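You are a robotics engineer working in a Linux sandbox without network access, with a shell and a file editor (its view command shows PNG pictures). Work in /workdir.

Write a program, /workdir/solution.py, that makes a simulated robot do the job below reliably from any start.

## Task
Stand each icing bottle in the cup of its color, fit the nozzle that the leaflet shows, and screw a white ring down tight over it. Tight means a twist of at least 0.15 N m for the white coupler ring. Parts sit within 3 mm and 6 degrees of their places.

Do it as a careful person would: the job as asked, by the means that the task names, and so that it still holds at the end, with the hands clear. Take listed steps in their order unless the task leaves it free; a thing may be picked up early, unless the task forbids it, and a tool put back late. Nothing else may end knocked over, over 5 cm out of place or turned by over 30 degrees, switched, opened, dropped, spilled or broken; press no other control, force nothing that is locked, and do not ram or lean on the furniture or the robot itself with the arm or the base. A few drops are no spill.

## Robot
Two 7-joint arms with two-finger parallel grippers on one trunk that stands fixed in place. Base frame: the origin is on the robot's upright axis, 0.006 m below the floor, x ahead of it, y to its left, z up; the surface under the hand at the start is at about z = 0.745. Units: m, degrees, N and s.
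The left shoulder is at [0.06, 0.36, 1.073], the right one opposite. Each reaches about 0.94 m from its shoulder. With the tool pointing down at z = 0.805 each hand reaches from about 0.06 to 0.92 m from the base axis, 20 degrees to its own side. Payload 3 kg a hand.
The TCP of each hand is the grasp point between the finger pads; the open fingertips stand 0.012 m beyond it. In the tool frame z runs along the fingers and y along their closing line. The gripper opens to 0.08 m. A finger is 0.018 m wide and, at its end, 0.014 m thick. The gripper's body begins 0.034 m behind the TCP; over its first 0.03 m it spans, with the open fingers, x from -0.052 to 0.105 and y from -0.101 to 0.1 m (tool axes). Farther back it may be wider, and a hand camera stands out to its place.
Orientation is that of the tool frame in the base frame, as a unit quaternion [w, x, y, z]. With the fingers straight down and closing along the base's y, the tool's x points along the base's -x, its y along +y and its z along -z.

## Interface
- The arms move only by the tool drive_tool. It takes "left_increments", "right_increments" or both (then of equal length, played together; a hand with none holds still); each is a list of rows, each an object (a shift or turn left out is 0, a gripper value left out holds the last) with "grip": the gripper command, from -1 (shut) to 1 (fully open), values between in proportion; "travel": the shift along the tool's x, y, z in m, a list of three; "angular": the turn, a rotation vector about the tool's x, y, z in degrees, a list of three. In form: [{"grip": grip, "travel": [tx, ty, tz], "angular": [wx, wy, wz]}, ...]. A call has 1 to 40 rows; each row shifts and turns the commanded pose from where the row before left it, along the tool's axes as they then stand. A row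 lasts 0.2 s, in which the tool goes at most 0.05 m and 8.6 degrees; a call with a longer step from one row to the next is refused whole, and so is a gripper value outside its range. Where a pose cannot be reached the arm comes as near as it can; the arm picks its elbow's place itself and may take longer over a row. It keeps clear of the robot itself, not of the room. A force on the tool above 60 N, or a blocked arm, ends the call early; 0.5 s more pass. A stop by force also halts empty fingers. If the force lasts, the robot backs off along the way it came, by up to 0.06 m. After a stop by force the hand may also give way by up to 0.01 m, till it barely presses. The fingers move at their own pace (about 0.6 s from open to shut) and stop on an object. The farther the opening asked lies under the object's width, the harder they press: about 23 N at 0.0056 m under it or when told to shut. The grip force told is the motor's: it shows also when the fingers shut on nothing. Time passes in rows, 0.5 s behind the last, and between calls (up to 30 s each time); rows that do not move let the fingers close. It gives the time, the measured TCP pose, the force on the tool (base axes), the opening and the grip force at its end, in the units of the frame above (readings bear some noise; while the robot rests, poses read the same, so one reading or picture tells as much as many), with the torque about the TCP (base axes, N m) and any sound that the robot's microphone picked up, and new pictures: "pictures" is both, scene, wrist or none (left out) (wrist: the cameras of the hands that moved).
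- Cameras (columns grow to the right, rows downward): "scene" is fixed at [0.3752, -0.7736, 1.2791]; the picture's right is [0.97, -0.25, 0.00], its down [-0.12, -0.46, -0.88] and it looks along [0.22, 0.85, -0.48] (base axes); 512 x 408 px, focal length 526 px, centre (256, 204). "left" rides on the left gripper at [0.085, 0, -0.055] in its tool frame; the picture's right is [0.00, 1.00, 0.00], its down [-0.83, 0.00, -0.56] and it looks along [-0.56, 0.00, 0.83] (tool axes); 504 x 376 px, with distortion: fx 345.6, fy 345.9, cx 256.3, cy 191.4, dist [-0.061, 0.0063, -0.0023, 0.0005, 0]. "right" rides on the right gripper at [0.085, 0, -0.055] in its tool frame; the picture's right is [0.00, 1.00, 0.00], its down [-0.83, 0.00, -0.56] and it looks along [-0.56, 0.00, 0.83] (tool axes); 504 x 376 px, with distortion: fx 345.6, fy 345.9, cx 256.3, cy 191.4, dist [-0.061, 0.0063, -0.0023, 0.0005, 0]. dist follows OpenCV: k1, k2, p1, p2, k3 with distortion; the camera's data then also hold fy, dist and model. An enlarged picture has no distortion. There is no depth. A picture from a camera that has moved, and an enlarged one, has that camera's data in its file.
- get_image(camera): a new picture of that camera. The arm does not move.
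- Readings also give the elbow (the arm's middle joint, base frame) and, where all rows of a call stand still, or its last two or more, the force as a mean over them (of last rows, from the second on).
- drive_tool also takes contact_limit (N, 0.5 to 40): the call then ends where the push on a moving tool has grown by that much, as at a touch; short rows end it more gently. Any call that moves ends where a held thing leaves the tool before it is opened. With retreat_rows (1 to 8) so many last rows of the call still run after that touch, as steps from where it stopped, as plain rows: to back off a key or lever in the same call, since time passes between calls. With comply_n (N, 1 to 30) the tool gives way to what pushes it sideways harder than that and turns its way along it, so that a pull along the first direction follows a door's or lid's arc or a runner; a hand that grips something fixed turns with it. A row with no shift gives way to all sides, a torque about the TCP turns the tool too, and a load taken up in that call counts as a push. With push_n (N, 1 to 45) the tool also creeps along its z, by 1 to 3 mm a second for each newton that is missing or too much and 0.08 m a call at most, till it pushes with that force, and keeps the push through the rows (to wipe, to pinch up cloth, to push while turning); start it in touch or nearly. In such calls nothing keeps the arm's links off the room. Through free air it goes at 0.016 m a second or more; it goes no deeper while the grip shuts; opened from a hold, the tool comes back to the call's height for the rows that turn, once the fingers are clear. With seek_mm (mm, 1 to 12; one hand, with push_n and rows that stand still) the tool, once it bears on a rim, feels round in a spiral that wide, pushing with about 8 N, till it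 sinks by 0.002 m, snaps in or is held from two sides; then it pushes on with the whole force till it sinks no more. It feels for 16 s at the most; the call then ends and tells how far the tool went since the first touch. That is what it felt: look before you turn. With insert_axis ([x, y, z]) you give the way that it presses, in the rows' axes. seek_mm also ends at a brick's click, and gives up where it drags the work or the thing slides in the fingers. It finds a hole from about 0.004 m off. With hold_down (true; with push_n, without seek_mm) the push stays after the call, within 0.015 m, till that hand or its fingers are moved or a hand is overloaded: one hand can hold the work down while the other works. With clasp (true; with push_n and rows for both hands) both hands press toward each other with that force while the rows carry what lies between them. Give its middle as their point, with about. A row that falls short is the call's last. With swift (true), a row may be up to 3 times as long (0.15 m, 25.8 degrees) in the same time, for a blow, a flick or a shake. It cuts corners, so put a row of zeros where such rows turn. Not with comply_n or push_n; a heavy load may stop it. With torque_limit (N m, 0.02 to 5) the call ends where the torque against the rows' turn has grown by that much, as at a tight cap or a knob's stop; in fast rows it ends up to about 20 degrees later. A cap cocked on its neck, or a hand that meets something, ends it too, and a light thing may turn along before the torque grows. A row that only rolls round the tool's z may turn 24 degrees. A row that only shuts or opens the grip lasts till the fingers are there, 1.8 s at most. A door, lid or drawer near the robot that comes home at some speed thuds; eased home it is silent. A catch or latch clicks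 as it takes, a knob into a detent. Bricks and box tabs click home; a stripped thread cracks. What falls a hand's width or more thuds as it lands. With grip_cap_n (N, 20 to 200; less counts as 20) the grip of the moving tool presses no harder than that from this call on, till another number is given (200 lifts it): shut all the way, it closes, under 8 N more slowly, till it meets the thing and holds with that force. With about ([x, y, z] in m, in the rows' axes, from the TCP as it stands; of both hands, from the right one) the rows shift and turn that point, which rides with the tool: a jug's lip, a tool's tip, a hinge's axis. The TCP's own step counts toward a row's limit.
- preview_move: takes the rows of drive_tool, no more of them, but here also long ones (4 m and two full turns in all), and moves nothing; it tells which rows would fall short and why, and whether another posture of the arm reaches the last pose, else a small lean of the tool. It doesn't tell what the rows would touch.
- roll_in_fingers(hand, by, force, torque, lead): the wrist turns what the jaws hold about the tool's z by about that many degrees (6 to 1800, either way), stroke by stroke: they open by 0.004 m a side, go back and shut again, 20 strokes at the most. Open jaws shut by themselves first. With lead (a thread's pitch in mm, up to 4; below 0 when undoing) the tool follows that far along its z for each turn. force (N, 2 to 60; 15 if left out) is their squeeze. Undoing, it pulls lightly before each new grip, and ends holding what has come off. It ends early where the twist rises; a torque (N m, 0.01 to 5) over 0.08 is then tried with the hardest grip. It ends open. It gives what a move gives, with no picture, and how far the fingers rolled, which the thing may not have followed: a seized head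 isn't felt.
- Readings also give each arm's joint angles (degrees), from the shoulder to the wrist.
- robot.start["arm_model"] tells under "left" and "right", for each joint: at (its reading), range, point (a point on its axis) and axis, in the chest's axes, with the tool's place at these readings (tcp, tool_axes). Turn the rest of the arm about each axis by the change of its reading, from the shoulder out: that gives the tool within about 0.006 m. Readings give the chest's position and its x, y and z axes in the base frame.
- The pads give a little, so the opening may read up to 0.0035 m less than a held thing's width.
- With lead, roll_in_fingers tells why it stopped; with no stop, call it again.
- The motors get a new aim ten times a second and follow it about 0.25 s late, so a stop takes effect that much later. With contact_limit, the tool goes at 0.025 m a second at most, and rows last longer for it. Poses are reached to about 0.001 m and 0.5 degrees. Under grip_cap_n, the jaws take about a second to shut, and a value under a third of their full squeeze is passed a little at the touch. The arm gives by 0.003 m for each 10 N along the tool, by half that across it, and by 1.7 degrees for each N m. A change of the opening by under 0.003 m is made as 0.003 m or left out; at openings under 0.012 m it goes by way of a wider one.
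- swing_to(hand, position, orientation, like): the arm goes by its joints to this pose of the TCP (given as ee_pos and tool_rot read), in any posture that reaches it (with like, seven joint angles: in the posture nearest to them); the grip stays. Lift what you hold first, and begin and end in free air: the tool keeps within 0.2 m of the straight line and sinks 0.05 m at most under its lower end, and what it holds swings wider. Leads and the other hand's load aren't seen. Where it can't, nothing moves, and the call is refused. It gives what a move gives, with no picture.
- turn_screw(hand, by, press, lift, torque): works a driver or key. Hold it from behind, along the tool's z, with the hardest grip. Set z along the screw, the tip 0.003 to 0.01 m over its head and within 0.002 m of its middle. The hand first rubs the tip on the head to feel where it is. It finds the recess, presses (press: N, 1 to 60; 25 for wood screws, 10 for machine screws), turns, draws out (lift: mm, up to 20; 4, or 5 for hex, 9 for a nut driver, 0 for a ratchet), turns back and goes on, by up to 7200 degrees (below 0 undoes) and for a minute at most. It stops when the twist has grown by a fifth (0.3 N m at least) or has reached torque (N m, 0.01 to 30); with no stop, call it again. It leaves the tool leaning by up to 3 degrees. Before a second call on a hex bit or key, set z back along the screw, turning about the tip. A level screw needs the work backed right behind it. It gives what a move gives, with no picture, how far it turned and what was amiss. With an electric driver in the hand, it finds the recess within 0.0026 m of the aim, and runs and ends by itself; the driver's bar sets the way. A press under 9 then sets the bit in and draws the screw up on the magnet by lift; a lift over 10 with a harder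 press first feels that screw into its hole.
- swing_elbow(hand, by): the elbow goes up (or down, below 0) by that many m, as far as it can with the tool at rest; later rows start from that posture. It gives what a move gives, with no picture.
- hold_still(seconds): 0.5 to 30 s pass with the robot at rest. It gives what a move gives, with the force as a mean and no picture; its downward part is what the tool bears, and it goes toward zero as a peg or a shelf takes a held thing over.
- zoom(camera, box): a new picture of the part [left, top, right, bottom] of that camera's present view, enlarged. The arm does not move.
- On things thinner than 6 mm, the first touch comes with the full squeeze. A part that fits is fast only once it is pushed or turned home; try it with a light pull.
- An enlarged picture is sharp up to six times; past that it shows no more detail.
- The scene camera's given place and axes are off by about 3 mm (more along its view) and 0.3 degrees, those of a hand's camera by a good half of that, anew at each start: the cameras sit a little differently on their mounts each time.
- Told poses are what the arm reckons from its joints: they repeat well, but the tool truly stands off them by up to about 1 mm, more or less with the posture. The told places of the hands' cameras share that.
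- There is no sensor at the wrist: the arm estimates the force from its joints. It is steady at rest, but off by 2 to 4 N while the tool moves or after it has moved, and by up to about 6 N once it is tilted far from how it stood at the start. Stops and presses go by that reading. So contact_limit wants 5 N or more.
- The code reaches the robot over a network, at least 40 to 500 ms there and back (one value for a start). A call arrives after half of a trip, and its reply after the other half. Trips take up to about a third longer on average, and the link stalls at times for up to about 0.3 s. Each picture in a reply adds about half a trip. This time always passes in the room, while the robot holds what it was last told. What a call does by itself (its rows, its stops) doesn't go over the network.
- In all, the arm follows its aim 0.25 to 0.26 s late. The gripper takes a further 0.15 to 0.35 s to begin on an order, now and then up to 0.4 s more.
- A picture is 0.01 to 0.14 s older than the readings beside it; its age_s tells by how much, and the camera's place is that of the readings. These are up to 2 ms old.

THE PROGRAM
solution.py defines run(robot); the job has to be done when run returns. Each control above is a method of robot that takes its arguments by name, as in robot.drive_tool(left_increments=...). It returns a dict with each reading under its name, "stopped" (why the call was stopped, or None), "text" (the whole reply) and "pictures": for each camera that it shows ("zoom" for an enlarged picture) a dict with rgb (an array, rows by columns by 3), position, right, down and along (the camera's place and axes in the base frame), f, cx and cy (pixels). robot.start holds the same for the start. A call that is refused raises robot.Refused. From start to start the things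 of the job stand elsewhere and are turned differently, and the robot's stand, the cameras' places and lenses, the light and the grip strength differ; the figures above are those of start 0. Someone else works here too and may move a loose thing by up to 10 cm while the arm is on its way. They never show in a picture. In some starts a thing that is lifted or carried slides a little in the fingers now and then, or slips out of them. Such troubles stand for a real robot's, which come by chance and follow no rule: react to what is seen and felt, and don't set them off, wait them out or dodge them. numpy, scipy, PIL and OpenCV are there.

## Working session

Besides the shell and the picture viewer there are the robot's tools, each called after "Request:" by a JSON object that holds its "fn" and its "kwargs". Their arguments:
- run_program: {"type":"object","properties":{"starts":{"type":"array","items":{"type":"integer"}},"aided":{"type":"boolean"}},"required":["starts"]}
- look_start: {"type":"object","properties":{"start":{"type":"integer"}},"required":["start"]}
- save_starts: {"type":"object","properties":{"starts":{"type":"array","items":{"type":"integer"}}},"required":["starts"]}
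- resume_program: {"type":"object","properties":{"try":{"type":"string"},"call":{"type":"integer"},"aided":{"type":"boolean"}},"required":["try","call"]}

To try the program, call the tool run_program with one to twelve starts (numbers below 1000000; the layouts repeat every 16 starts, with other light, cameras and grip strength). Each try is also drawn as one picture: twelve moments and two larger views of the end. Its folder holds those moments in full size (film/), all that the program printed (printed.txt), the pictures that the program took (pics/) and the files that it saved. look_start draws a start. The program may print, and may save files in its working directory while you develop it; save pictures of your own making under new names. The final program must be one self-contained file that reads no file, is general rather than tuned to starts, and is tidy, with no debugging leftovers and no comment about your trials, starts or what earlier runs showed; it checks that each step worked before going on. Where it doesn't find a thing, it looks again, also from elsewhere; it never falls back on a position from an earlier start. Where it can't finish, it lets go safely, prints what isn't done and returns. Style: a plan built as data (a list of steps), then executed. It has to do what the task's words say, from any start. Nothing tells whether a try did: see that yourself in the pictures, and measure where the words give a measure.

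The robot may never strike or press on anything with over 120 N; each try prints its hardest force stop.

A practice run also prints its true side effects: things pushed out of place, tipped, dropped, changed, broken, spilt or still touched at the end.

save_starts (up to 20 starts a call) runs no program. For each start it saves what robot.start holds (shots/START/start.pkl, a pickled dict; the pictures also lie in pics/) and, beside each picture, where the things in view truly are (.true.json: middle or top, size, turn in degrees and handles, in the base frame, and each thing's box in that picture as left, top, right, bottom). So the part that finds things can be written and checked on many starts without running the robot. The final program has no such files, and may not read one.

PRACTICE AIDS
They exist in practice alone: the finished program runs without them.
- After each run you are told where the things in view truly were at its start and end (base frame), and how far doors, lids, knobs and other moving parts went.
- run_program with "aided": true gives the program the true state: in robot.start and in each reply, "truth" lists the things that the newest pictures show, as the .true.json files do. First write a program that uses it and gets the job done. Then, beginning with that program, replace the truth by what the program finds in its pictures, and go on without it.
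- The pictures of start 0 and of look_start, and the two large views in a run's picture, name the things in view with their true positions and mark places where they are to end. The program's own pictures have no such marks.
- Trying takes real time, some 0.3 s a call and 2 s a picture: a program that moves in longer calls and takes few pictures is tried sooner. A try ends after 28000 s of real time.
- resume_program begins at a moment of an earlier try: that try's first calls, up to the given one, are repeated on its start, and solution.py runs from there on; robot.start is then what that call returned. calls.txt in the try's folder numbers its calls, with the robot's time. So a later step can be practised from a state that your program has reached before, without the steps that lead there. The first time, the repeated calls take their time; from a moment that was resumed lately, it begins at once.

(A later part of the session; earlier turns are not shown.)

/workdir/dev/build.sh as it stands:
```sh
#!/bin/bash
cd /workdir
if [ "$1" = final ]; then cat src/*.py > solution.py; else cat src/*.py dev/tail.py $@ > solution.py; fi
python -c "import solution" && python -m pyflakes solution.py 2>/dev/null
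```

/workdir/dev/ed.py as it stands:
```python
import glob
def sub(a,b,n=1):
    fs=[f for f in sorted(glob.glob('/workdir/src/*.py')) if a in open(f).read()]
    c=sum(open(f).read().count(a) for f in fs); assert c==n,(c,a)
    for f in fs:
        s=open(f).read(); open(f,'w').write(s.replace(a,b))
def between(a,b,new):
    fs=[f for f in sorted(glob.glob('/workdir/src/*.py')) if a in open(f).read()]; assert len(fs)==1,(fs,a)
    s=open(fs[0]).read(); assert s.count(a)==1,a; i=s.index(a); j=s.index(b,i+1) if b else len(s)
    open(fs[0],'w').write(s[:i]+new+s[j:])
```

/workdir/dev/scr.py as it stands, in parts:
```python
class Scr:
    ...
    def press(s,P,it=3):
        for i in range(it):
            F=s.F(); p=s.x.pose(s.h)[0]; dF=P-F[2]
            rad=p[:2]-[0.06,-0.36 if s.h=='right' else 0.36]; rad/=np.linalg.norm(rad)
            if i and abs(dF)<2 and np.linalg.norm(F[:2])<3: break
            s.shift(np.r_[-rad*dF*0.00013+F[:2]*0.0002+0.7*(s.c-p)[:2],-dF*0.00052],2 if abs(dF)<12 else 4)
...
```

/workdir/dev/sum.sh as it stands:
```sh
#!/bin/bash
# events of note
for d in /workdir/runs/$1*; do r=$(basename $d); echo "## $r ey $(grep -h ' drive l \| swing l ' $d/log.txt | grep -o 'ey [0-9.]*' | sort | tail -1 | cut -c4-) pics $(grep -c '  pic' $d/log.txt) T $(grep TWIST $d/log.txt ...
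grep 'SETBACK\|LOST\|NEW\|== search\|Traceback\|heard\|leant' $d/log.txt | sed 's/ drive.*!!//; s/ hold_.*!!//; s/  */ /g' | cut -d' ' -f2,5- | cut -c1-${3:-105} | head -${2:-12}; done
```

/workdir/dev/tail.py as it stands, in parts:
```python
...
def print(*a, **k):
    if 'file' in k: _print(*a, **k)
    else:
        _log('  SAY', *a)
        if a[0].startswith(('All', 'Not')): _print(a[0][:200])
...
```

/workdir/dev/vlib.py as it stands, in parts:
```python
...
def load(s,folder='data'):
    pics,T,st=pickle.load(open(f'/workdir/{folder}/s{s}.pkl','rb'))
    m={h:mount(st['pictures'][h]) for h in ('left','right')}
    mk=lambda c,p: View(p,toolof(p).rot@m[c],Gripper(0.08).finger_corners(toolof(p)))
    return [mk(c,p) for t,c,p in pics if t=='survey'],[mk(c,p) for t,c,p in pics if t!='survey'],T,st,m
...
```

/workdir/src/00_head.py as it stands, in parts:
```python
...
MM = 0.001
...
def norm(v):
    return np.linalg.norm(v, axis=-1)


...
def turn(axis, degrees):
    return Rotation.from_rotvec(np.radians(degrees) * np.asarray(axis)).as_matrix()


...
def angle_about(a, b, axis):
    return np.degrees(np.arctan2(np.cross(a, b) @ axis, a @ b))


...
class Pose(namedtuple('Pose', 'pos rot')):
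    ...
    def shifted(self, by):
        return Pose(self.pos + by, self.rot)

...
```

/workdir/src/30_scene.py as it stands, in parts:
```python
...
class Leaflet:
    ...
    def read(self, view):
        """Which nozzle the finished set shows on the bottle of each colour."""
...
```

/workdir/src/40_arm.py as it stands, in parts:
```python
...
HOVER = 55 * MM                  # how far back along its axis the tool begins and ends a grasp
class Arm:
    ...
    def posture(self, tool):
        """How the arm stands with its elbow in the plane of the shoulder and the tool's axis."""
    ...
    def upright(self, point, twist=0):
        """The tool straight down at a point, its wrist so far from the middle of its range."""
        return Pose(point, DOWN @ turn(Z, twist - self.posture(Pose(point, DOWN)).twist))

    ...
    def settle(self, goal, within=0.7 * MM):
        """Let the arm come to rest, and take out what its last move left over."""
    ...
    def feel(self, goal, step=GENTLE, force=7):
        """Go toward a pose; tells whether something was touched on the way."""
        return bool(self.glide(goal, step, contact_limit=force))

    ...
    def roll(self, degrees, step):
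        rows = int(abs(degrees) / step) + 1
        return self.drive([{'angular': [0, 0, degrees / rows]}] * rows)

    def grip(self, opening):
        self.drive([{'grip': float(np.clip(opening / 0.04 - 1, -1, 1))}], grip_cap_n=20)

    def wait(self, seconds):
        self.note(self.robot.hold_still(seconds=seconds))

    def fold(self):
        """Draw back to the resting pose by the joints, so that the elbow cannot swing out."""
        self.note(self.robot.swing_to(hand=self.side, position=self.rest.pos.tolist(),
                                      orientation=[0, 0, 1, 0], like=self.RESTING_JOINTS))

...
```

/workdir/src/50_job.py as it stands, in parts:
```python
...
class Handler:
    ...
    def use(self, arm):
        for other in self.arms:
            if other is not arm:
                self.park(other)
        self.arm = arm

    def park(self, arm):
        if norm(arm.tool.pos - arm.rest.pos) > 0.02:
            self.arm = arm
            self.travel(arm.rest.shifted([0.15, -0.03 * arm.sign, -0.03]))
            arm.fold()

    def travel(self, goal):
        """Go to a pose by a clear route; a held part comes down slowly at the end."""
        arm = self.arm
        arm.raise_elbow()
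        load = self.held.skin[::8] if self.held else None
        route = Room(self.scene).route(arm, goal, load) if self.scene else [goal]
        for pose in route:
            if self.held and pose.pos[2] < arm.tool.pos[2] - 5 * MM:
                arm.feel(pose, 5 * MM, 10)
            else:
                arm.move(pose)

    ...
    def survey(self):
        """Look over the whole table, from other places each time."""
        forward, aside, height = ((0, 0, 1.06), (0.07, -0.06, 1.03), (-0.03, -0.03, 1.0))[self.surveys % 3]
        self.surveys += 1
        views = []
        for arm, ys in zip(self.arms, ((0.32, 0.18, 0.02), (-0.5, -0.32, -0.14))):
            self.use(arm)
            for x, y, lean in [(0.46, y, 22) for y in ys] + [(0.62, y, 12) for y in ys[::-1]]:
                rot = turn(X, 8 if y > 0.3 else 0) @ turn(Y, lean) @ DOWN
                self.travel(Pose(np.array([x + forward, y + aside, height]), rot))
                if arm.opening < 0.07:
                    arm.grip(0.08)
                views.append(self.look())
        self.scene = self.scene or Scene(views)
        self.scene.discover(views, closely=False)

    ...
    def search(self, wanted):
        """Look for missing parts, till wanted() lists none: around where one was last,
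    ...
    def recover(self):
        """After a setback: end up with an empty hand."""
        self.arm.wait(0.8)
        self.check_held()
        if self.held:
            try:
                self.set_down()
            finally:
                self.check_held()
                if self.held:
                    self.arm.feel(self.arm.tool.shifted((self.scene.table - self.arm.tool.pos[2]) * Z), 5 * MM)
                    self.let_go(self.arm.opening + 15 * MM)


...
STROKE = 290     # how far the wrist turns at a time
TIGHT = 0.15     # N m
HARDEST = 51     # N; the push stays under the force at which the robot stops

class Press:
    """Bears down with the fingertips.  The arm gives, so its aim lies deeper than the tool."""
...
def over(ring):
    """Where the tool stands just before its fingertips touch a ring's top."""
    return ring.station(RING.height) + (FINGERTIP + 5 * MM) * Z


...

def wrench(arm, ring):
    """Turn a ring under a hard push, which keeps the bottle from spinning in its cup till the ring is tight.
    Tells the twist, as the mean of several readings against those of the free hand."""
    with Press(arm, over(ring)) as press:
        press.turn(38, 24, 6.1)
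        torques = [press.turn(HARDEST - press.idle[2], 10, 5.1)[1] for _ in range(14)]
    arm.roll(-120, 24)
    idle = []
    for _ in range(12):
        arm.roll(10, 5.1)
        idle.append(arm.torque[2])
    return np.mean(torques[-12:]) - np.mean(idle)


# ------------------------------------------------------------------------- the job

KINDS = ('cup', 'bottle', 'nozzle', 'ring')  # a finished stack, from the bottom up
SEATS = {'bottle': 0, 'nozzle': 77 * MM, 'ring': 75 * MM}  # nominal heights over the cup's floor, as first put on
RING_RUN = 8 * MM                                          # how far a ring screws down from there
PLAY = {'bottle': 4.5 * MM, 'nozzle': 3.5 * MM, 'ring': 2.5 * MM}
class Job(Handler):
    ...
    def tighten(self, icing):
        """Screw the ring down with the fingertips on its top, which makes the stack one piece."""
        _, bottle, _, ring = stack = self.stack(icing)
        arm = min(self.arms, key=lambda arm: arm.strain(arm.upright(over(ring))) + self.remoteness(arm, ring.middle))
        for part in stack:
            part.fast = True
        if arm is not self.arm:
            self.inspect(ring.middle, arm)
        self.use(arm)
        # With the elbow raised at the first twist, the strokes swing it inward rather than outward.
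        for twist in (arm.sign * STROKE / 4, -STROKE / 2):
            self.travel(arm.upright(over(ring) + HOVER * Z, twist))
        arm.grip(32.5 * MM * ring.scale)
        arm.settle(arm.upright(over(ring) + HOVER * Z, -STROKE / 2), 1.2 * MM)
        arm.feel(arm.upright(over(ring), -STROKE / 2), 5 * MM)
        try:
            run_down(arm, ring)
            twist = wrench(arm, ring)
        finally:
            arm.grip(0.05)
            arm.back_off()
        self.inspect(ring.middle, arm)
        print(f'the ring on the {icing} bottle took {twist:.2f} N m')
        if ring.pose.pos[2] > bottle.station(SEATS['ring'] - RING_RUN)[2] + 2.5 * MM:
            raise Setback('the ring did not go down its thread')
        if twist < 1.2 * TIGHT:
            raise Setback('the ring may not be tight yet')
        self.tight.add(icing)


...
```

```bash
cd /workdir; dev/sum.sh 031 14 120
```

```text
## 031_start104 ey 0.41 pics 104 T 0.38 0.30 0.31  wr 1 slid 0
## 031_start106 ey 0.44 pics 119 T 0.30 0.39 0.25  wr 1 slid 0
36 NEW 17 silver nozzle [ 655.4 -107.7 764.2] t0 m0.59 err[ 0.4 -0.7 0.2]/0
82 LOST 29 gold nozzle [ 616.1 -264.2 764.5] t27 m0.68 err[11.1 18.8 4.5]/0
82 NEW 29 gold nozzle [ 605.5 -283.4 759.8] t0 m0.59 err[ 0.5 -0.4 -0.2]/0
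142 SETBACK stopped in row 1 (left hand): the held thing left the tool; the commanded pose is now the measured one
153 SETBACK the pink bottle slipped out of the fingers
153 == search ['pink']
160 NEW 44 pink bottle [737.9 116.7 784.1] t0 m0.74 err[-1.1 -0.3 2.1]/0
228 the left forearm leant on something, up to 62 N | stops so far: 1 | stopped in row 11 (left hand): the arm was block
228 SETBACK stopped in row 11 (left hand): the arm was blocked (forearm on something outside); the commanded pose is now
229 the left forearm leant on something, up to 14 N | stops so far: 1
230 the left forearm leant on something, up to 13 N | stops so far: 1
384 SETBACK the white ring slipped out of the fingers
390 NEW 94 white ring [562.1 18.1 745.6] t0 m0.69 err[-0.9 1.1 -1.4]/0
## 031_start128 ey 0.42 pics 107 T 0.35 0.39 0.37  wr 0 slid 1
183 LOST 51 white ring [748.7 105.3 751.2] t0 m0.53 err[-17.3 70.3 -1.8]/0
183 NEW 51 white ring [766.1 35.9 751.9] t0 m0.52 err[ 0.1 0.9 -1.1]/0
## 031_start130 ey 0.41 pics 161 T 0.37 0.42 0.32  wr 0 slid 0
161 heard: thud | stopped in row 7 (right hand): the held thing left the tool; the commanded pose is now the measured on
161 SETBACK stopped in row 7 (right hand): the held thing left the tool; the commanded pose is now the measured one
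162 SETBACK the gold nozzle slipped out of the fingers
162 == search ['gold']
168 NEW 49 gold nozzle [ 467.7 -219.8 750.5] t101 m0.57 err[0.7 0.2 0.5]/102
584 LOST 124 white ring [ 512. -280. 747.2] t0 m0.71 err[ 3. -12. 0.2]/0
584 NEW 124 white ring [ 509.3 -267.9 747.5] t0 m0.72 err[0.3 0.1 0.5]/0
759 LOST 145 gold nozzle [ 463.7 -239.6 763.8] t27 m0.63 err[-7.3 12.4 3.8]/0
759 NEW 145 gold nozzle [ 470.9 -251.2 759.7] t0 m0.62 err[-0.1 0.8 -0.3]/0
## 031_start131 ey 0.43 pics 93 T 0.31 0.40 0.32  wr 0 slid 1
## 031_start132 ey 0.39 pics 88 T 0.48 0.42 0.41  wr 1 slid 0
## 031_start133 ey 0.42 pics 99 T 0.30 0.37 0.37  wr 0 slid 0
64 SETBACK stopped in row 1 (left hand): the held thing left the tool; the commanded pose is now the measured one
69 SETBACK the pink bottle slipped out of the fingers
69 == search ['pink']
76 NEW 28 pink bottle [417.3 168.7 779.9] t0 m0.77 err[ 0.3 0.7 -0.1]/0
## 031_start135 ey 0.44 pics 99 T 0.30 0.29 0.33  wr 0 slid 0
236 SETBACK the blue nozzle is no longer where it was
245 LOST 65 blue nozzle [ 706.9 -164.3 757.6] t0 m0.70 err[-30.1 78.7 0.6]/0
245 NEW 65 blue nozzle [ 737.3 -242.3 758.5] t0 m0.65 err[0.3 0.7 1.5]/0
## 031_start137 ey 0.42 pics 103 T 0.47 0.57 0.39  wr 0 slid 1
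124 LOST 37 green bottle [743.9 241.2 779.9] t0 m0.72 err[-29.1 -81.8 0.9]/0
124 NEW 37 green bottle [762.1 293.7 779.6] t0 m0.39 err[-10.9 -29.3 0.6]/0
129 LOST 39 green bottle [762.1 293.7 779.6] t0 m0.39 err[-10.9 -29.3 0.6]/0
129 NEW 39 green bottle [772.6 323.1 779. ] t0 m0.64 err[-0.4 0.1 0. ]/0
## 031_start139 ey 0.39 pics 101 T 0.26 0.27 0.20  wr 0 slid 0
56 LOST 23 gold nozzle [561. -84.5 762.5] t0 m0.51 err[ 9. -81.5 -1.5]/0
56 == search ['gold']
64 NEW 26 gold nozzle [551.8 -2.5 764.2] t0 m0.60 err[-0.2 0.5 0.2]/0
## 031_start141 ey 0.47 pics 97 T 0.36 0.29 0.28  wr 0 slid 0
162 SETBACK the gold nozzle is no longer where it was
171 LOST 49 gold nozzle [420.3 -51.4 761.2] t0 m0.68 err[-11.7 -77.4 0.2]/0
171 NEW 49 gold nozzle [431.7 25.5 761.7] t0 m0.67 err[-0.3 -0.5 0.7]/0
## 031_start142 ey 0.42 pics 86 T 0.25 0.25 0.25  wr 0 slid 0
```

```bash
cd /workdir; grep -B12 -A5 -m1 'leant' runs/031_start106/log.txt | grep -v seen | cut -c1-170; cat > dev/elb.py <<'E'
import re,pickle,numpy as np,sys,glob
for r in sorted(glob.glob(f'/workdir/runs/{sys.argv[1]}*')):
    L=open(f'{r}/log.txt').read().split('\n'); ph=''; out=[]
    for l in L:
        if ' == ' in l: ph=l.split('== ')[1]
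        m=re.search(r'(drive|swing) l .*?(\[.*?\]).* j (\[.*\]) ey (\S+)',l)
        if m and float(m.group(4))>float(sys.argv[2]): out.append((float(m.group(4)),l.split()[0],ph,m.group(2),m.group(3)))
    F=pickle.load(open(f'{r}/scene.pkl','rb'))['fixed']; W=F[(F[:,2]>1.1)&(F[:,1]>0.3)]
    print(r[-3:],'wall',*[round(W[abs(W[:,0]-x)<0.03][:,1].max(initial=0),2) for x in (0.3,0.8)],*sorted(out)[::-1][:1])
E
python dev/elb.py 031 0.40
```

```text
 222  405.7    61 == fit bottle green
 223  407.7    61     swing l 0  [0.6661, -0.0289, 0.8806] F [0.8, -1.8, 0.4] Tz -0.11 w 0.0759 j [18, 44, 17, 83, -15, 54, -139] ey 0.25 
 224  411.5    61     drive l 15  [0.7554, -0.0358, 0.862] F [-0.4, 0.1, -1.0] Tz 0.1 w 0.0759 j [26, 51, 3, 76, 15, 34, -43] ey 0.22 
 225  411.5    61     pic 59
 226  414.3    61     drive l 8  [0.7293, -0.0785, 0.8625] F [-0.2, -0.9, -1.3] Tz 0.08 w 0.0759 j [55, 56, -27, 76, 14, 34, 31] ey 0.13 
 227  414.3    61     pic 60
 227  414.3    61   PICK green bottle right cost 0.78 pitch 0 lean 0 twist 51 open 76 at [779.7 -78.1 795.8] tilt 0
 228  418.0    61     drive l 11  [0.5211, 0.2918, 1.1125] F [0.6, -0.4, -0.5] Tz -0.08 w 0.0759 j [54, -22, -41, 129, -16, 67, 21] ey 0.44 !! the left forearm leant on s
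 228  418.0    61   SETBACK stopped in row 11 (left hand): the arm was blocked (forearm on something outside); the commanded pose is now the measured one
 228  418.0    61   SAY stand the green bottle in its cup: stopped in row 11 (left hand): the arm was blocked (forearm on something outside); the commanded pose is now th
 228  418.0    61 == recover
 229  419.5    61     hold_ l 0  [0.5208, 0.2914, 1.1124] F [0.6, -1.0, 0.4] Tz -0.06 w 0.0759 j [54, -22, -41, 130, -16, 67, 21] ey 0.44 !! the left forearm leant on som
 229  419.5    61 == fit bottle green
104 wall 0.67 0.7 (0.41, '98', 'fit bottle pink', '[0.5632, 0.4087, 0.7983]', '[-17, 23, 10, 134, -11, 22, -147]')
106 wall 0.57 0.65 (0.44, '228', 'fit bottle green', '[0.5211, 0.2918, 1.1125]', '[54, -22, -41, 129, -16, 67, 21]')
128 wall 0.65 0.7 (0.42, '184', 'fit nozzle yellow', '[0.511, 0.3097, 1.1231]', '[38, -21, -29, 130, -10, 68, 15]')
130 wall 0.58 0.57 (0.41, '141', 'fit nozzle pink', '[0.5087, 0.3097, 1.1242]', '[35, -20, -25, 130, -9, 68, 14]')
131 wall 0.53 0.51 (0.43, '104', 'fit bottle green', '[0.5107, 0.3097, 1.1233]', '[42, -21, -32, 130, -12, 69, 16]')
132 wall 0.56 0.55
133 wall 0.68 0.73 (0.42, '358', 'tighten pink', '[0.5677, 0.1516, 0.8408]', '[-31, 36, 53, 124, -46, 41, -159]')
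135 wall 0.68 0.77 (0.44, '346', 'tighten pink', '[0.6571, 0.1933, 0.8453]', '[-30, 44, 50, 108, -45, 49, -161]')
137 wall 0.68 0.72 (0.42, '384', 'tighten pink', '[0.6241, 0.154, 0.8364]', '[-25, 41, 48, 113, -44, 45, -161]')
139 wall 0.61 0.68
141 wall 0.0 0.69 (0.47, '205', 'fit nozzle yellow', '[0.5108, 0.3091, 1.1234]', '[56, -26, -44, 130, -19, 70, 22]')
142 wall 0.55 0.5 (0.42, '95', 'fit bottle green', '[0.51, 0.31, 1.123]', '[37, -21, -27, 130, -10, 68, 14]')
```

```bash
cd /workdir; python - <<'E'
import re,glob,numpy as np,pickle
print(pickle.load(open('shots/0/start.pkl','rb'))['arm_model']['left']['range'])
D=[]
for r in sorted(glob.glob('runs/031*')):
    ph=''
    for l in open(r+'/log.txt'):
        if ' == ' in l: ph=l.split('== ')[1]
        m=re.search(r'(drive) l .*?(\[.*?\]).* j (\[.*\]) ey (\S+)',l)
        if m and 'tighten' not in ph:
            p=eval(m.group(2)); j=eval(m.group(3)); D.append(p+j+[float(m.group(4))])
D=np.array(D); D=D[D[:,2]<1.0]
for a in range(-200,140,30):
    k=(D[:,9]>=a)&(D[:,9]<a+30)
    if k.any(): print(a,k.sum(),'j3',np.percentile(D[k,5],[0,50,100]),'ey max',D[k,10].max(), 'ey-y', (D[k,10]-0.36-0.4*(D[k,1]-0.36)).max().round(2))
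E
```

```text
[[-164.0, 164.0], [-99.0, 99.0], [-164.0, 164.0], [6.0, 174.0], [-164.0, 164.0], [-33.0, 179.0], [-209.0, 119.0]]
-170 103 j3 [-11.  16.  41.] ey max 0.41 ey-y 0.09
-140 210 j3 [-13.  21.  46.] ey max 0.4 ey-y 0.12
-110 144 j3 [-3. 16. 40.] ey max 0.38 ey-y 0.09
-80 40 j3 [ 6. 18. 43.] ey max 0.35 ey-y 0.1
-50 5 j3 [-5. -5. 14.] ey max 0.29 ey-y 0.03
-20 144 j3 [-39.   7.  22.] ey max 0.37 ey-y 0.06
10 120 j3 [-27.  13.  41.] ey max 0.39 ey-y 0.1
40 78 j3 [-26.  -7.  20.] ey max 0.42 ey-y 0.06
70 21 j3 [-22.  12.  19.] ey max 0.26 ey-y 0.05
```

```bash
cd /workdir/dev; python - <<'E'
from ed import *
between('''    def park(self, arm):''','''    def travel(self, goal):''','''    def park(self, arm):
        """Lift the hand to the height of its shoulder, and fold the arm from there."""
        if norm(arm.tool.pos - arm.rest.pos) > 0.02:
            self.arm = arm
            inward = max(-arm.sign * angle_about(X, arm.tool.pos - arm.shoulder, Z), 5)
            aloft = arm.shoulder + turn(Z, -arm.sign * inward) @ (0.56 * X)
            self.travel(arm.upright(aloft, np.clip(arm.posture(arm.tool).twist, -120, 120)))
            arm.fold()

''')
sub('''        # With the elbow raised at the first twist, the strokes swing it inward rather than outward.
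        for twist in (arm.sign * STROKE / 4, -STROKE / 2):
            self.travel(arm.upright(over(ring) + HOVER * Z, twist))
        arm.grip(32.5 * MM * ring.scale)
        arm.settle(arm.upright(over(ring) + HOVER * Z, -STROKE / 2), 1.2 * MM)
        arm.feel(arm.upright(over(ring), -STROKE / 2), 5 * MM)
''','''        hover = arm.upright(over(ring) + HOVER * Z, -STROKE / 2)
        self.travel(hover)
        arm.grip(32.5 * MM * ring.scale)
        arm.settle(hover, 1.2 * MM)
        arm.feel(hover.shifted(-HOVER * Z), 5 * MM)
''')
sub('''            self.use(arm)
            for x, y, lean in''','''            self.use(arm)
            self.park(arm)
            for x, y, lean in''')
E
sed -n 32,66p ../src/00_head.py; grep -A14 'bottle slipped' ../runs/031_start106/log.txt | head -1; grep -B3 -A16 -m1 'held thing left' ../runs/031_start106/log.txt | cut -c1-135 | sed 's/  */ /g'
```

```text
def unit(v):
    return v / np.maximum(norm(v), 1e-12)[..., None]


def turn(axis, degrees):
    return Rotation.from_rotvec(np.radians(degrees) * np.asarray(axis)).as_matrix()


def angle(a, b):
    return np.degrees(np.arctan2(norm(np.cross(a, b)), np.sum(a * b, axis=-1)))


def angle_about(a, b, axis):
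    return np.degrees(np.arctan2(np.cross(a, b) @ axis, a @ b))


def swing(a, b):
    """The smallest rotation that takes direction a to direction b."""
    return turn(unit(np.cross(a, b + [1e-9, 2e-9, 0])), angle(a, b))


def wrap(degrees):
    return (degrees + 180) % 360 - 180


def lattice(*ranges):
    """All points whose coordinates come from the given ranges."""
    return np.stack(np.meshgrid(*ranges, indexing='ij'), -1).reshape(-1, len(ranges))


def spaced(low, high, step):
    return np.linspace(low, high, int(np.ceil((high - low) / step)) + 1)

 153  284.1    58   SETBACK the pink bottle slipped out of the fingers
 141 267.4 58 pic 41
 141 267.4 58 inhand0 pink bottle m0.87 d [0.4 0.3] size 0.994 true off [0.1 0.5 2.2] tilt 0
 141 267.4 58 PUT left cost 0.02 pitch 0 lean 0 twist 107 open 76 at [637.1 55.2 799.6] tilt 0
 142 269.1 58 drive l 1 [0.7154, 0.1146, 0.8419] F [1.7, -0.4, -1.5] Tz -0.09 w 0.0454 j [6, 44, 16, 90, -15, 48, -150] ey 0.3
 142 269.1 58 SETBACK stopped in row 1 (left hand): the held thing left the tool; the commanded pose is now the measured one
 142 269.1 58 SAY stand the pink bottle in its cup: stopped in row 1 (left hand): the held thing left the tool; the commanded pos
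 142 269.1 58 == recover
 143 270.7 58 hold_ l 0 [0.7154, 0.1146, 0.8417] F [1.7, -0.4, -1.3] Tz -0.09 w 0.0126 j [6, 44, 16, 90, -15, 48, -150] ey 0.3
 143 270.7 58 PUT left cost 3.03 pitch 0 lean 0 twist 104 open 76 at [616.3 196.1 795.6] tilt 0
 144 272.2 58 drive l 3 [0.6157, 0.1963, 0.8415] F [1.5, 0.1, -1.7] Tz -0.06 w 0.0 j [0, 26, 15, 120, -12, 34, -139] ey 0.34 
 145 273.9 58 drive l 5 cl [0.6163, 0.1958, 0.8185] F [0.9, 0.7, -1.7] Tz 0.02 w 0.0 j [1, 29, 15, 120, -14, 32, -138] ey 0.33 
 146 274.8 58 drive l 1 [0.6164, 0.1954, 0.8185] F [0.1, 0.3, -1.4] Tz 0.03 w 0.0 j [0, 29, 15, 120, -13, 32, -139] ey 0.34 
 147 276.4 58 drive l 4 cl [0.6168, 0.1968, 0.7995] F [0.7, 0.4, -0.9] Tz 0.06 w 0.0 j [1, 32, 14, 119, -15, 30, -138] ey 0.33 
 148 277.8 58 hold_ l 0 [0.6167, 0.1968, 0.7996] F [0.6, 0.4, -1.1] Tz 0.07 w 0.0 j [1, 32, 14, 119, -15, 30, -138] ey 0.33 
 149 278.7 58 drive l 1 [0.6155, 0.196, 0.7996] F [-0.1, 0.2, -1.8] Tz 0.06 w 0.0 j [1, 31, 14, 119, -15, 30, -138] ey 0.33 
 150 280.1 58 hold_ l 0 [0.6155, 0.196, 0.7996] F [0.0, 0.0, -2.0] Tz -0.03 w 0.0 j [1, 31, 14, 119, -15, 30, -138] ey 0.33 
 151 281.1 58 drive l 1 [0.6165, 0.1959, 0.7992] F [0.4, 0.7, -2.0] Tz -0.01 w 0.0 j [1, 31, 14, 119, -15, 29, -138] ey 0.33 
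 152 282.6 58 hold_ l 0 [0.6166, 0.196, 0.7993] F [0.4, 0.7, -1.7] Tz -0.03 w 0.0 j [1, 31, 14, 119, -15, 29, -138] ey 0.33 
 153 284.1 58 drive l 4 cl [0.6167, 0.1962, 0.7881] F [1.1, -1.9, -1.1] Tz 0.06 w 0.0 j [1, 33, 13, 119, -15, 29, -137] ey 0.33
 153 284.1 58 SETBACK the pink bottle slipped out of the fingers
```

```bash
cd /workdir/dev; python - <<'E'
from ed import *
sub('''        self.arm.wait(0.8)
''','''        self.arm.wait(2)
''')
between('''def wrench(arm, ring):''','''# ------------------------------------------------------------------------- the job''','''def wrench(arm, ring):
    """Turn a ring till the bottle spins along in its cup, and again under the hardest push if that took
    too little twist.  Tells the twist, as the mean of several readings against those of the free hand."""
    arm.settle(arm.upright(over(ring), -STROKE / 2))
    idle = []
    for _ in range(READINGS):
        arm.roll(10, 5.1)
        idle.append(arm.torque[2])
    for share in (0.65, 1):
        with Press(arm, over(ring)) as press:
            newtons = share * HARDEST - press.idle[2]
            press.turn(newtons, 30, 5.1)
            twist = np.mean([press.turn(newtons, 10, 5.1)[1] for _ in range(READINGS)]) - np.mean(idle)
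        if twist > 2 * TIGHT:
            break
    return twist


''')
sub('''HARDEST = 51 ''','''READINGS = 12    # of the torque, for one measure
HARDEST = 51 ''')
E
cd ..; dev/build.sh
```

```text
(no output)
```

Request:
{"fn": "run_program", "kwargs": {"starts": [145,150,156,159,154,152,147,158,146,148,151,172], "aided": true}}

```text
start 145: the program ran to its end; ended at 1468 s after 837 calls; force stops 0; side effects: none; picture: runs/032_start145/film.png
truly, at the start (base frame, m): pink icing bottle middle [0.619, 0.355, 0.78], turned -11.0 degrees; gold star nozzle middle [0.698, -0.332, 0.758], turned 34.0 degrees; yellow icing bottle middle [0.758, -0.089, 0.78], turned 155.0 degrees; silver round nozzle middle [0.701, -0.185, 0.746], turned -113.0 degrees; green icing bottle middle [0.549, -0.119, 0.78], turned -145.0 degrees; blue ribbon nozzle middle [0.834, -0.191, 0.758], turned 34.0 degrees; white coupler ring middle [0.654, -0.197, 0.745], turned -114.0 degrees; white coupler ring middle [0.546, -0.197, 0.745], turned 4.0 degrees; white coupler ring middle [0.632, -0.373, 0.745], turned -76.0 degrees; nozzle peg board middle [0.772, -0.249, 0.746], turned -81.0 degrees; leaflet middle [0.894, 0.133, 0.87], turned -76.0 degrees
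truly, at the end (base frame, m): pink icing bottle middle [0.634, 0.07, 0.784], turned -92.0 degrees; gold star nozzle middle [0.634, 0.069, 0.839], turned 12.0 degrees; yellow icing bottle middle [0.647, -0.015, 0.784], turned -175.0 degrees; silver round nozzle middle [0.448, -0.151, 0.747], turned -31.0 degrees; green icing bottle middle [0.658, -0.1, 0.784], turned -117.0 degrees; blue ribbon nozzle middle [0.659, -0.1, 0.839], turned 11.0 degrees; white coupler ring middle [0.634, 0.07, 0.816], turned 22.0 degrees; white coupler ring middle [0.658, -0.1, 0.816], turned -161.0 degrees; white coupler ring middle [0.632, -0.373, 0.745], turned -76.0 degrees
Not done: fit the nozzle on the yellow bottle; put a ring on the yellow bottle; screw the ring on the yellow bottle tight

start 150: the program ran to its end; ended at 1356 s after 974 calls; force stops 1, the hardest at 60 N; side effects: none; picture: runs/032_start150/film.png
truly, at the start (base frame, m): pink icing bottle middle [0.614, 0.332, 0.787], turned -142.0 degrees; gold star nozzle middle [0.663, -0.206, 0.763], turned 18.0 degrees; yellow icing bottle middle [0.711, 0.266, 0.787], turned -151.0 degrees; silver round nozzle middle [0.738, 0.151, 0.763], turned -144.0 degrees; green icing bottle middle [0.513, 0.22, 0.787], turned 118.0 degrees; blue ribbon nozzle middle [0.854, -0.08, 0.763], turned 83.0 degrees; white coupler ring middle [0.555, -0.034, 0.749], turned 122.0 degrees; white coupler ring middle [0.816, 0.036, 0.749], turned -109.0 degrees; white coupler ring middle [0.602, -0.272, 0.749], turned -119.0 degrees; nozzle peg board middle [0.809, -0.126, 0.75], turned -76.0 degrees
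truly, at the end (base frame, m): pink icing bottle middle [0.636, 0.181, 0.791], turned 108.0 degrees; gold star nozzle middle [0.636, 0.181, 0.85], turned -64.0 degrees; yellow icing bottle middle [0.659, 0.093, 0.791], turned -168.0 degrees; silver round nozzle middle [0.66, 0.093, 0.85], turned -144.0 degrees; green icing bottle middle [0.683, 0.006, 0.791], turned 34.0 degrees; blue ribbon nozzle middle [0.683, 0.006, 0.85], turned 165.0 degrees; white coupler ring middle [0.636, 0.181, 0.825], turned 140.0 degrees; white coupler ring middle [0.659, 0.093, 0.825], turned -59.0 degrees; white coupler ring middle [0.683, 0.006, 0.825], turned -73.0 degrees
All done.

start 156: the program ran to its end; ended at 1252 s after 746 calls; force stops 0; side effects: none; picture: runs/032_start156/film.png
truly, at the start (base frame, m): pink icing bottle middle [0.466, 0.201, 0.776], turned -61.0 degrees; gold star nozzle middle [0.469, -0.258, 0.754], turned 90.0 degrees; yellow icing bottle middle [0.675, -0.112, 0.776], turned -93.0 degrees; silver round nozzle middle [0.405, -0.139, 0.754], turned -160.0 degrees; green icing bottle middle [0.639, 0.133, 0.776], turned -40.0 degrees; blue ribbon nozzle middle [0.552, -0.344, 0.744], turned 77.0 degrees; white coupler ring middle [0.447, -0.045, 0.741], turned 52.0 degrees; white coupler ring middle [0.524, -0.578, 0.741], turned -123.0 degrees; white coupler ring middle [0.787, -0.46, 0.741], turned 48.0 degrees; nozzle peg board middle [0.606, -0.369, 0.742], turned -107.0 degrees; leaflet middle [0.873, -0.154, 0.876], turned -105.0 degrees
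truly, at the end (base frame, m): pink icing bottle middle [0.557, -0.028, 0.78], turned -36.0 degrees; gold star nozzle middle [0.558, -0.028, 0.836], turned 144.0 degrees; yellow icing bottle middle [0.557, -0.115, 0.78], turned -77.0 degrees; silver round nozzle middle [0.557, -0.115, 0.836], turned -110.0 degrees; green icing bottle middle [0.555, -0.201, 0.78], turned -89.0 degrees; blue ribbon nozzle middle [0.556, -0.202, 0.836], turned 26.0 degrees; white coupler ring middle [0.557, -0.028, 0.812], turned 138.0 degrees; white coupler ring middle [0.555, -0.201, 0.812], turned -80.0 degrees; white coupler ring middle [0.557, -0.115, 0.812], turned 171.0 degrees
All done.

start 159: the program ran to its end; ended at 1473 s after 1005 calls; force stops 1, the hardest at 60 N; side effects: none; picture: runs/032_start159/film.png
truly, at the start (base frame, m): pink icing bottle middle [0.671, 0.326, 0.787], turned 30.0 degrees; gold star nozzle middle [0.48, -0.162, 0.763], turned -21.0 degrees; yellow icing bottle middle [0.74, 0.03, 0.787], turned -49.0 degrees; silver round nozzle middle [0.855, -0.243, 0.763], turned 82.0 degrees; green icing bottle middle [0.482, 0.042, 0.787], turned -31.0 degrees; blue ribbon nozzle middle [0.455, -0.057, 0.763], turned -36.0 degrees; white coupler ring middle [0.87, -0.148, 0.749], turned -133.0 degrees; white coupler ring middle [0.642, -0.227, 0.749], turned -109.0 degrees; white coupler ring middle [0.524, -0.257, 0.749], turned 105.0 degrees; nozzle peg board middle [0.725, -0.128, 0.75], turned -86.0 degrees
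truly, at the end (base frame, m): pink icing bottle middle [0.614, 0.207, 0.791], turned -90.0 degrees; gold star nozzle middle [0.614, 0.207, 0.85], turned -96.0 degrees; yellow icing bottle middle [0.619, 0.115, 0.791], turned -95.0 degrees; silver round nozzle middle [0.62, 0.115, 0.85], turned 15.0 degrees; green icing bottle middle [0.625, 0.026, 0.791], turned 90.0 degrees; blue ribbon nozzle middle [0.625, 0.026, 0.85], turned 83.0 degrees; white coupler ring middle [0.619, 0.115, 0.825], turned -179.0 degrees; white coupler ring middle [0.614, 0.207, 0.825], turned 105.0 degrees; white coupler ring middle [0.625, 0.026, 0.825], turned -176.0 degrees
All done.

start 154: the program ran to its end; ended at 1301 s after 830 calls; force stops 0; side effects: none; picture: runs/032_start154/film.png
truly, at the start (base frame, m): pink icing bottle middle [0.715, 0.115, 0.782], turned -22.0 degrees; gold star nozzle middle [0.697, -0.205, 0.75], turned 42.0 degrees; yellow icing bottle middle [0.527, 0.336, 0.782], turned -174.0 degrees; silver round nozzle middle [0.655, -0.107, 0.764], turned -115.0 degrees; green icing bottle middle [0.779, -0.078, 0.782], turned 86.0 degrees; blue ribbon nozzle middle [0.746, -0.449, 0.76], turned 109.0 degrees; white coupler ring middle [0.78, 0.002, 0.747], turned -1.0 degrees; white coupler ring middle [0.554, -0.177, 0.747], turned -114.0 degrees; white coupler ring middle [0.551, -0.311, 0.747], turned -53.0 degrees; nozzle peg board middle [0.779, -0.26, 0.748], turned -81.0 degrees; leaflet middle [0.972, -0.086, 0.882], turned -73.0 degrees
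truly, at the end (base frame, m): pink icing bottle middle [0.636, 0.055, 0.786], turned 89.0 degrees; gold star nozzle middle [0.636, 0.055, 0.842], turned -63.0 degrees; yellow icing bottle middle [0.65, -0.028, 0.786], turned -24.0 degrees; silver round nozzle middle [0.65, -0.029, 0.842], turned 28.0 degrees; green icing bottle middle [0.664, -0.112, 0.786], turned 95.0 degrees; blue ribbon nozzle middle [0.664, -0.113, 0.842], turned 124.0 degrees; white coupler ring middle [0.636, 0.055, 0.818], turned -159.0 degrees; white coupler ring middle [0.65, -0.028, 0.818], turned 114.0 degrees; white coupler ring middle [0.664, -0.112, 0.818], turned 31.0 degrees
All done.

start 152: the program ran to its end; ended at 1293 s after 789 calls; force stops 0; side effects: none; picture: runs/032_start152/film.png
truly, at the start (base frame, m): pink icing bottle middle [0.563, 0.409, 0.788], turned 150.0 degrees; gold star nozzle middle [0.811, -0.106, 0.767], turned -170.0 degrees; yellow icing bottle middle [0.425, 0.002, 0.788], turned -105.0 degrees; silver round nozzle middle [0.496, -0.174, 0.767], turned -119.0 degrees; green icing bottle middle [0.642, 0.191, 0.788], turned -5.0 degrees; blue ribbon nozzle middle [0.586, -0.016, 0.771], turned -79.0 degrees; white coupler ring middle [0.525, -0.251, 0.754], turned 11.0 degrees; white coupler ring middle [0.56, -0.152, 0.754], turned -86.0 degrees; white coupler ring middle [0.556, -0.366, 0.754], turned 108.0 degrees; nozzle peg board middle [0.649, -0.211, 0.755], turned -88.0 degrees; leaflet middle [0.865, 0.148, 0.87], turned -104.0 degrees
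truly, at the end (base frame, m): pink icing bottle middle [0.546, 0.117, 0.792], turned -75.0 degrees; gold star nozzle middle [0.546, 0.117, 0.845], turned -44.0 degrees; yellow icing bottle middle [0.549, 0.035, 0.792], turned 78.0 degrees; silver round nozzle middle [0.55, 0.034, 0.845], turned 34.0 degrees; green icing bottle middle [0.552, -0.046, 0.792], turned 153.0 degrees; blue ribbon nozzle middle [0.552, -0.047, 0.845], turned 66.0 degrees; white coupler ring middle [0.549, 0.035, 0.822], turned 155.0 degrees; white coupler ring middle [0.546, 0.117, 0.822], turned 35.0 degrees; white coupler ring middle [0.552, -0.046, 0.822], turned -138.0 degrees
All done.

start 147: the program ran to its end; ended at 1211 s after 780 calls; force stops 0; side effects: none; picture: runs/032_start147/film.png
truly, at the start (base frame, m): pink icing bottle middle [0.752, 0.024, 0.787], turned -171.0 degrees; gold star nozzle middle [0.521, -0.213, 0.765], turned 137.0 degrees; yellow icing bottle middle [0.501, 0.167, 0.787], turned -115.0 degrees; silver round nozzle middle [0.572, -0.443, 0.765], turned 49.0 degrees; green icing bottle middle [0.743, -0.06, 0.787], turned -56.0 degrees; blue ribbon nozzle middle [0.825, -0.473, 0.765], turned 96.0 degrees; white coupler ring middle [0.752, -0.192, 0.752], turned 143.0 degrees; white coupler ring middle [0.571, -0.544, 0.752], turned -158.0 degrees; white coupler ring middle [0.613, -0.364, 0.752], turned 70.0 degrees; nozzle peg board middle [0.697, -0.387, 0.753], turned -92.0 degrees; leaflet middle [0.909, -0.139, 0.88], turned -94.0 degrees
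truly, at the end (base frame, m): pink icing bottle middle [0.62, -0.049, 0.791], turned 94.0 degrees; gold star nozzle middle [0.62, -0.049, 0.846], turned 64.0 degrees; yellow icing bottle middle [0.617, -0.135, 0.791], turned 163.0 degrees; silver round nozzle middle [0.618, -0.135, 0.846], turned 13.0 degrees; green icing bottle middle [0.614, -0.218, 0.791], turned -98.0 degrees; blue ribbon nozzle middle [0.614, -0.218, 0.846], turned 39.0 degrees; white coupler ring middle [0.62, -0.049, 0.823], turned -120.0 degrees; white coupler ring middle [0.614, -0.218, 0.823], turned -54.0 degrees; white coupler ring middle [0.617, -0.135, 0.823], turned -165.0 degrees
All done.

start 158: the program ran to its end; ended at 1003 s after 729 calls; force stops 0; side effects: none; picture: runs/032_start158/film.png
truly, at the start (base frame, m): pink icing bottle middle [0.718, -0.018, 0.776], turned -67.0 degrees; gold star nozzle middle [0.714, -0.232, 0.754], turned 137.0 degrees; yellow icing bottle middle [0.498, 0.121, 0.776], turned -7.0 degrees; silver round nozzle middle [0.389, -0.323, 0.754], turned 21.0 degrees; green icing bottle middle [0.704, -0.159, 0.776], turned 68.0 degrees; blue ribbon nozzle middle [0.709, -0.298, 0.754], turned -177.0 degrees; white coupler ring middle [0.454, -0.148, 0.741], turned 71.0 degrees; white coupler ring middle [0.476, -0.397, 0.741], turned 46.0 degrees; white coupler ring middle [0.582, -0.607, 0.741], turned -69.0 degrees; nozzle peg board middle [0.63, -0.392, 0.742], turned -97.0 degrees; leaflet middle [0.875, -0.262, 0.863], turned -104.0 degrees
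truly, at the end (base frame, m): pink icing bottle middle [0.584, -0.047, 0.781], turned -151.0 degrees; gold star nozzle middle [0.585, -0.047, 0.837], turned 63.0 degrees; yellow icing bottle middle [0.574, -0.132, 0.781], turned -28.0 degrees; silver round nozzle middle [0.575, -0.132, 0.837], turned -17.0 degrees; green icing bottle middle [0.562, -0.219, 0.781], turned -39.0 degrees; blue ribbon nozzle middle [0.563, -0.219, 0.837], turned 104.0 degrees; white coupler ring middle [0.584, -0.047, 0.813], turned -163.0 degrees; white coupler ring middle [0.574, -0.132, 0.813], turned -128.0 degrees; white coupler ring middle [0.562, -0.219, 0.813], turned 93.0 degrees
All done.

start 146: the program ran to its end; ended at 1020 s after 650 calls; force stops 0; side effects: none; picture: runs/032_start146/film.png
truly, at the start (base frame, m): pink icing bottle middle [0.555, 0.224, 0.781], turned -40.0 degrees; gold star nozzle middle [0.474, -0.485, 0.76], turned -142.0 degrees; yellow icing bottle middle [0.678, 0.143, 0.781], turned -5.0 degrees; silver round nozzle middle [0.739, -0.339, 0.76], turned 132.0 degrees; green icing bottle middle [0.689, 0.349, 0.781], turned -2.0 degrees; blue ribbon nozzle middle [0.671, -0.115, 0.76], turned -45.0 degrees; white coupler ring middle [0.339, -0.313, 0.747], turned 93.0 degrees; white coupler ring middle [0.451, -0.244, 0.747], turned 78.0 degrees; white coupler ring middle [0.487, -0.421, 0.747], turned -22.0 degrees; nozzle peg board middle [0.642, -0.326, 0.748], turned -92.0 degrees
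truly, at the end (base frame, m): pink icing bottle middle [0.562, 0.008, 0.785], turned -68.0 degrees; gold star nozzle middle [0.563, 0.008, 0.838], turned 128.0 degrees; yellow icing bottle middle [0.559, -0.075, 0.785], turned -57.0 degrees; silver round nozzle middle [0.559, -0.075, 0.838], turned 90.0 degrees; green icing bottle middle [0.557, -0.157, 0.785], turned 50.0 degrees; blue ribbon nozzle middle [0.557, -0.157, 0.838], turned 17.0 degrees; white coupler ring middle [0.559, -0.075, 0.816], turned 170.0 degrees; white coupler ring middle [0.562, 0.008, 0.816], turned 163.0 degrees; white coupler ring middle [0.557, -0.157, 0.816], turned -172.0 degrees
All done.

start 148: the program ran to its end; ended at 985 s after 707 calls; force stops 0; side effects: none; picture: runs/032_start148/film.png
truly, at the start (base frame, m): pink icing bottle middle [0.656, 0.157, 0.789], turned -40.0 degrees; gold star nozzle middle [0.729, -0.074, 0.768], turned 118.0 degrees; yellow icing bottle middle [0.714, -0.189, 0.789], turned -37.0 degrees; silver round nozzle middle [0.548, -0.401, 0.768], turned -179.0 degrees; green icing bottle middle [0.553, 0.053, 0.789], turned 53.0 degrees; blue ribbon nozzle middle [0.407, -0.183, 0.768], turned -155.0 degrees; white coupler ring middle [0.823, -0.405, 0.755], turned -27.0 degrees; white coupler ring middle [0.463, -0.488, 0.755], turned 91.0 degrees; white coupler ring middle [0.487, -0.385, 0.755], turned -145.0 degrees; nozzle peg board middle [0.69, -0.351, 0.756], turned -93.0 degrees
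truly, at the end (base frame, m): pink icing bottle middle [0.615, -0.014, 0.793], turned -15.0 degrees; gold star nozzle middle [0.615, -0.013, 0.847], turned 165.0 degrees; yellow icing bottle middle [0.611, -0.098, 0.793], turned -50.0 degrees; silver round nozzle middle [0.611, -0.098, 0.847], turned -147.0 degrees; green icing bottle middle [0.607, -0.181, 0.793], turned 79.0 degrees; blue ribbon nozzle middle [0.607, -0.181, 0.847], turned -131.0 degrees; white coupler ring middle [0.611, -0.098, 0.824], turned 62.0 degrees; white coupler ring middle [0.607, -0.181, 0.824], turned -140.0 degrees; white coupler ring middle [0.615, -0.014, 0.824], turned -18.0 degrees
All done.

start 151: the program ran to its end; ended at 1188 s after 839 calls; force stops 0; side effects: none; picture: runs/032_start151/film.png
truly, at the start (base frame, m): pink icing bottle middle [0.448, 0.348, 0.781], turned -123.0 degrees; gold star nozzle middle [0.805, 0.194, 0.757], turned -135.0 degrees; yellow icing bottle middle [0.725, 0.298, 0.781], turned -6.0 degrees; silver round nozzle middle [0.77, -0.158, 0.757], turned 149.0 degrees; green icing bottle middle [0.695, 0.376, 0.781], turned -172.0 degrees; blue ribbon nozzle middle [0.707, -0.165, 0.757], turned -41.0 degrees; white coupler ring middle [0.798, 0.041, 0.743], turned -32.0 degrees; white coupler ring middle [0.586, 0.019, 0.743], turned 102.0 degrees; white coupler ring middle [0.675, -0.319, 0.743], turned -148.0 degrees
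truly, at the end (base frame, m): pink icing bottle middle [0.657, 0.193, 0.785], turned 115.0 degrees; gold star nozzle middle [0.658, 0.193, 0.844], turned 107.0 degrees; yellow icing bottle middle [0.68, 0.105, 0.785], turned -66.0 degrees; silver round nozzle middle [0.68, 0.105, 0.844], turned 54.0 degrees; green icing bottle middle [0.703, 0.017, 0.785], turned 6.0 degrees; blue ribbon nozzle middle [0.703, 0.017, 0.844], turned -167.0 degrees; white coupler ring middle [0.68, 0.105, 0.819], turned 24.0 degrees; white coupler ring middle [0.657, 0.193, 0.819], turned -179.0 degrees; white coupler ring middle [0.703, 0.017, 0.819], turned -99.0 degrees
All done.

start 172: the program ran to its end; ended at 1423 s after 807 calls; force stops 0; side effects: none; picture: runs/032_start172/film.png
truly, at the start (base frame, m): pink icing bottle middle [0.466, 0.201, 0.776], turned -61.0 degrees; gold star nozzle middle [0.469, -0.258, 0.754], turned 90.0 degrees; yellow icing bottle middle [0.675, -0.112, 0.776], turned -93.0 degrees; silver round nozzle middle [0.405, -0.139, 0.754], turned -160.0 degrees; green icing bottle middle [0.639, 0.133, 0.776], turned -40.0 degrees; blue ribbon nozzle middle [0.536, -0.342, 0.744], turned 77.0 degrees; white coupler ring middle [0.447, -0.045, 0.741], turned 52.0 degrees; white coupler ring middle [0.524, -0.578, 0.741], turned -123.0 degrees; white coupler ring middle [0.787, -0.46, 0.741], turned 48.0 degrees; nozzle peg board middle [0.606, -0.369, 0.742], turned -107.0 degrees; leaflet middle [0.873, -0.154, 0.876], turned -105.0 degrees
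truly, at the end (base frame, m): pink icing bottle middle [0.557, -0.029, 0.78], turned -111.0 degrees; gold star nozzle middle [0.558, -0.03, 0.836], turned 70.0 degrees; yellow icing bottle middle [0.556, -0.115, 0.78], turned -171.0 degrees; silver round nozzle middle [0.555, -0.115, 0.836], turned 153.0 degrees; green icing bottle middle [0.555, -0.2, 0.78], turned 54.0 degrees; blue ribbon nozzle middle [0.555, -0.201, 0.836], turned 155.0 degrees; white coupler ring middle [0.557, -0.029, 0.812], turned 49.0 degrees; white coupler ring middle [0.555, -0.2, 0.812], turned 55.0 degrees; white coupler ring middle [0.556, -0.115, 0.812], turned 81.0 degrees
All done.
```

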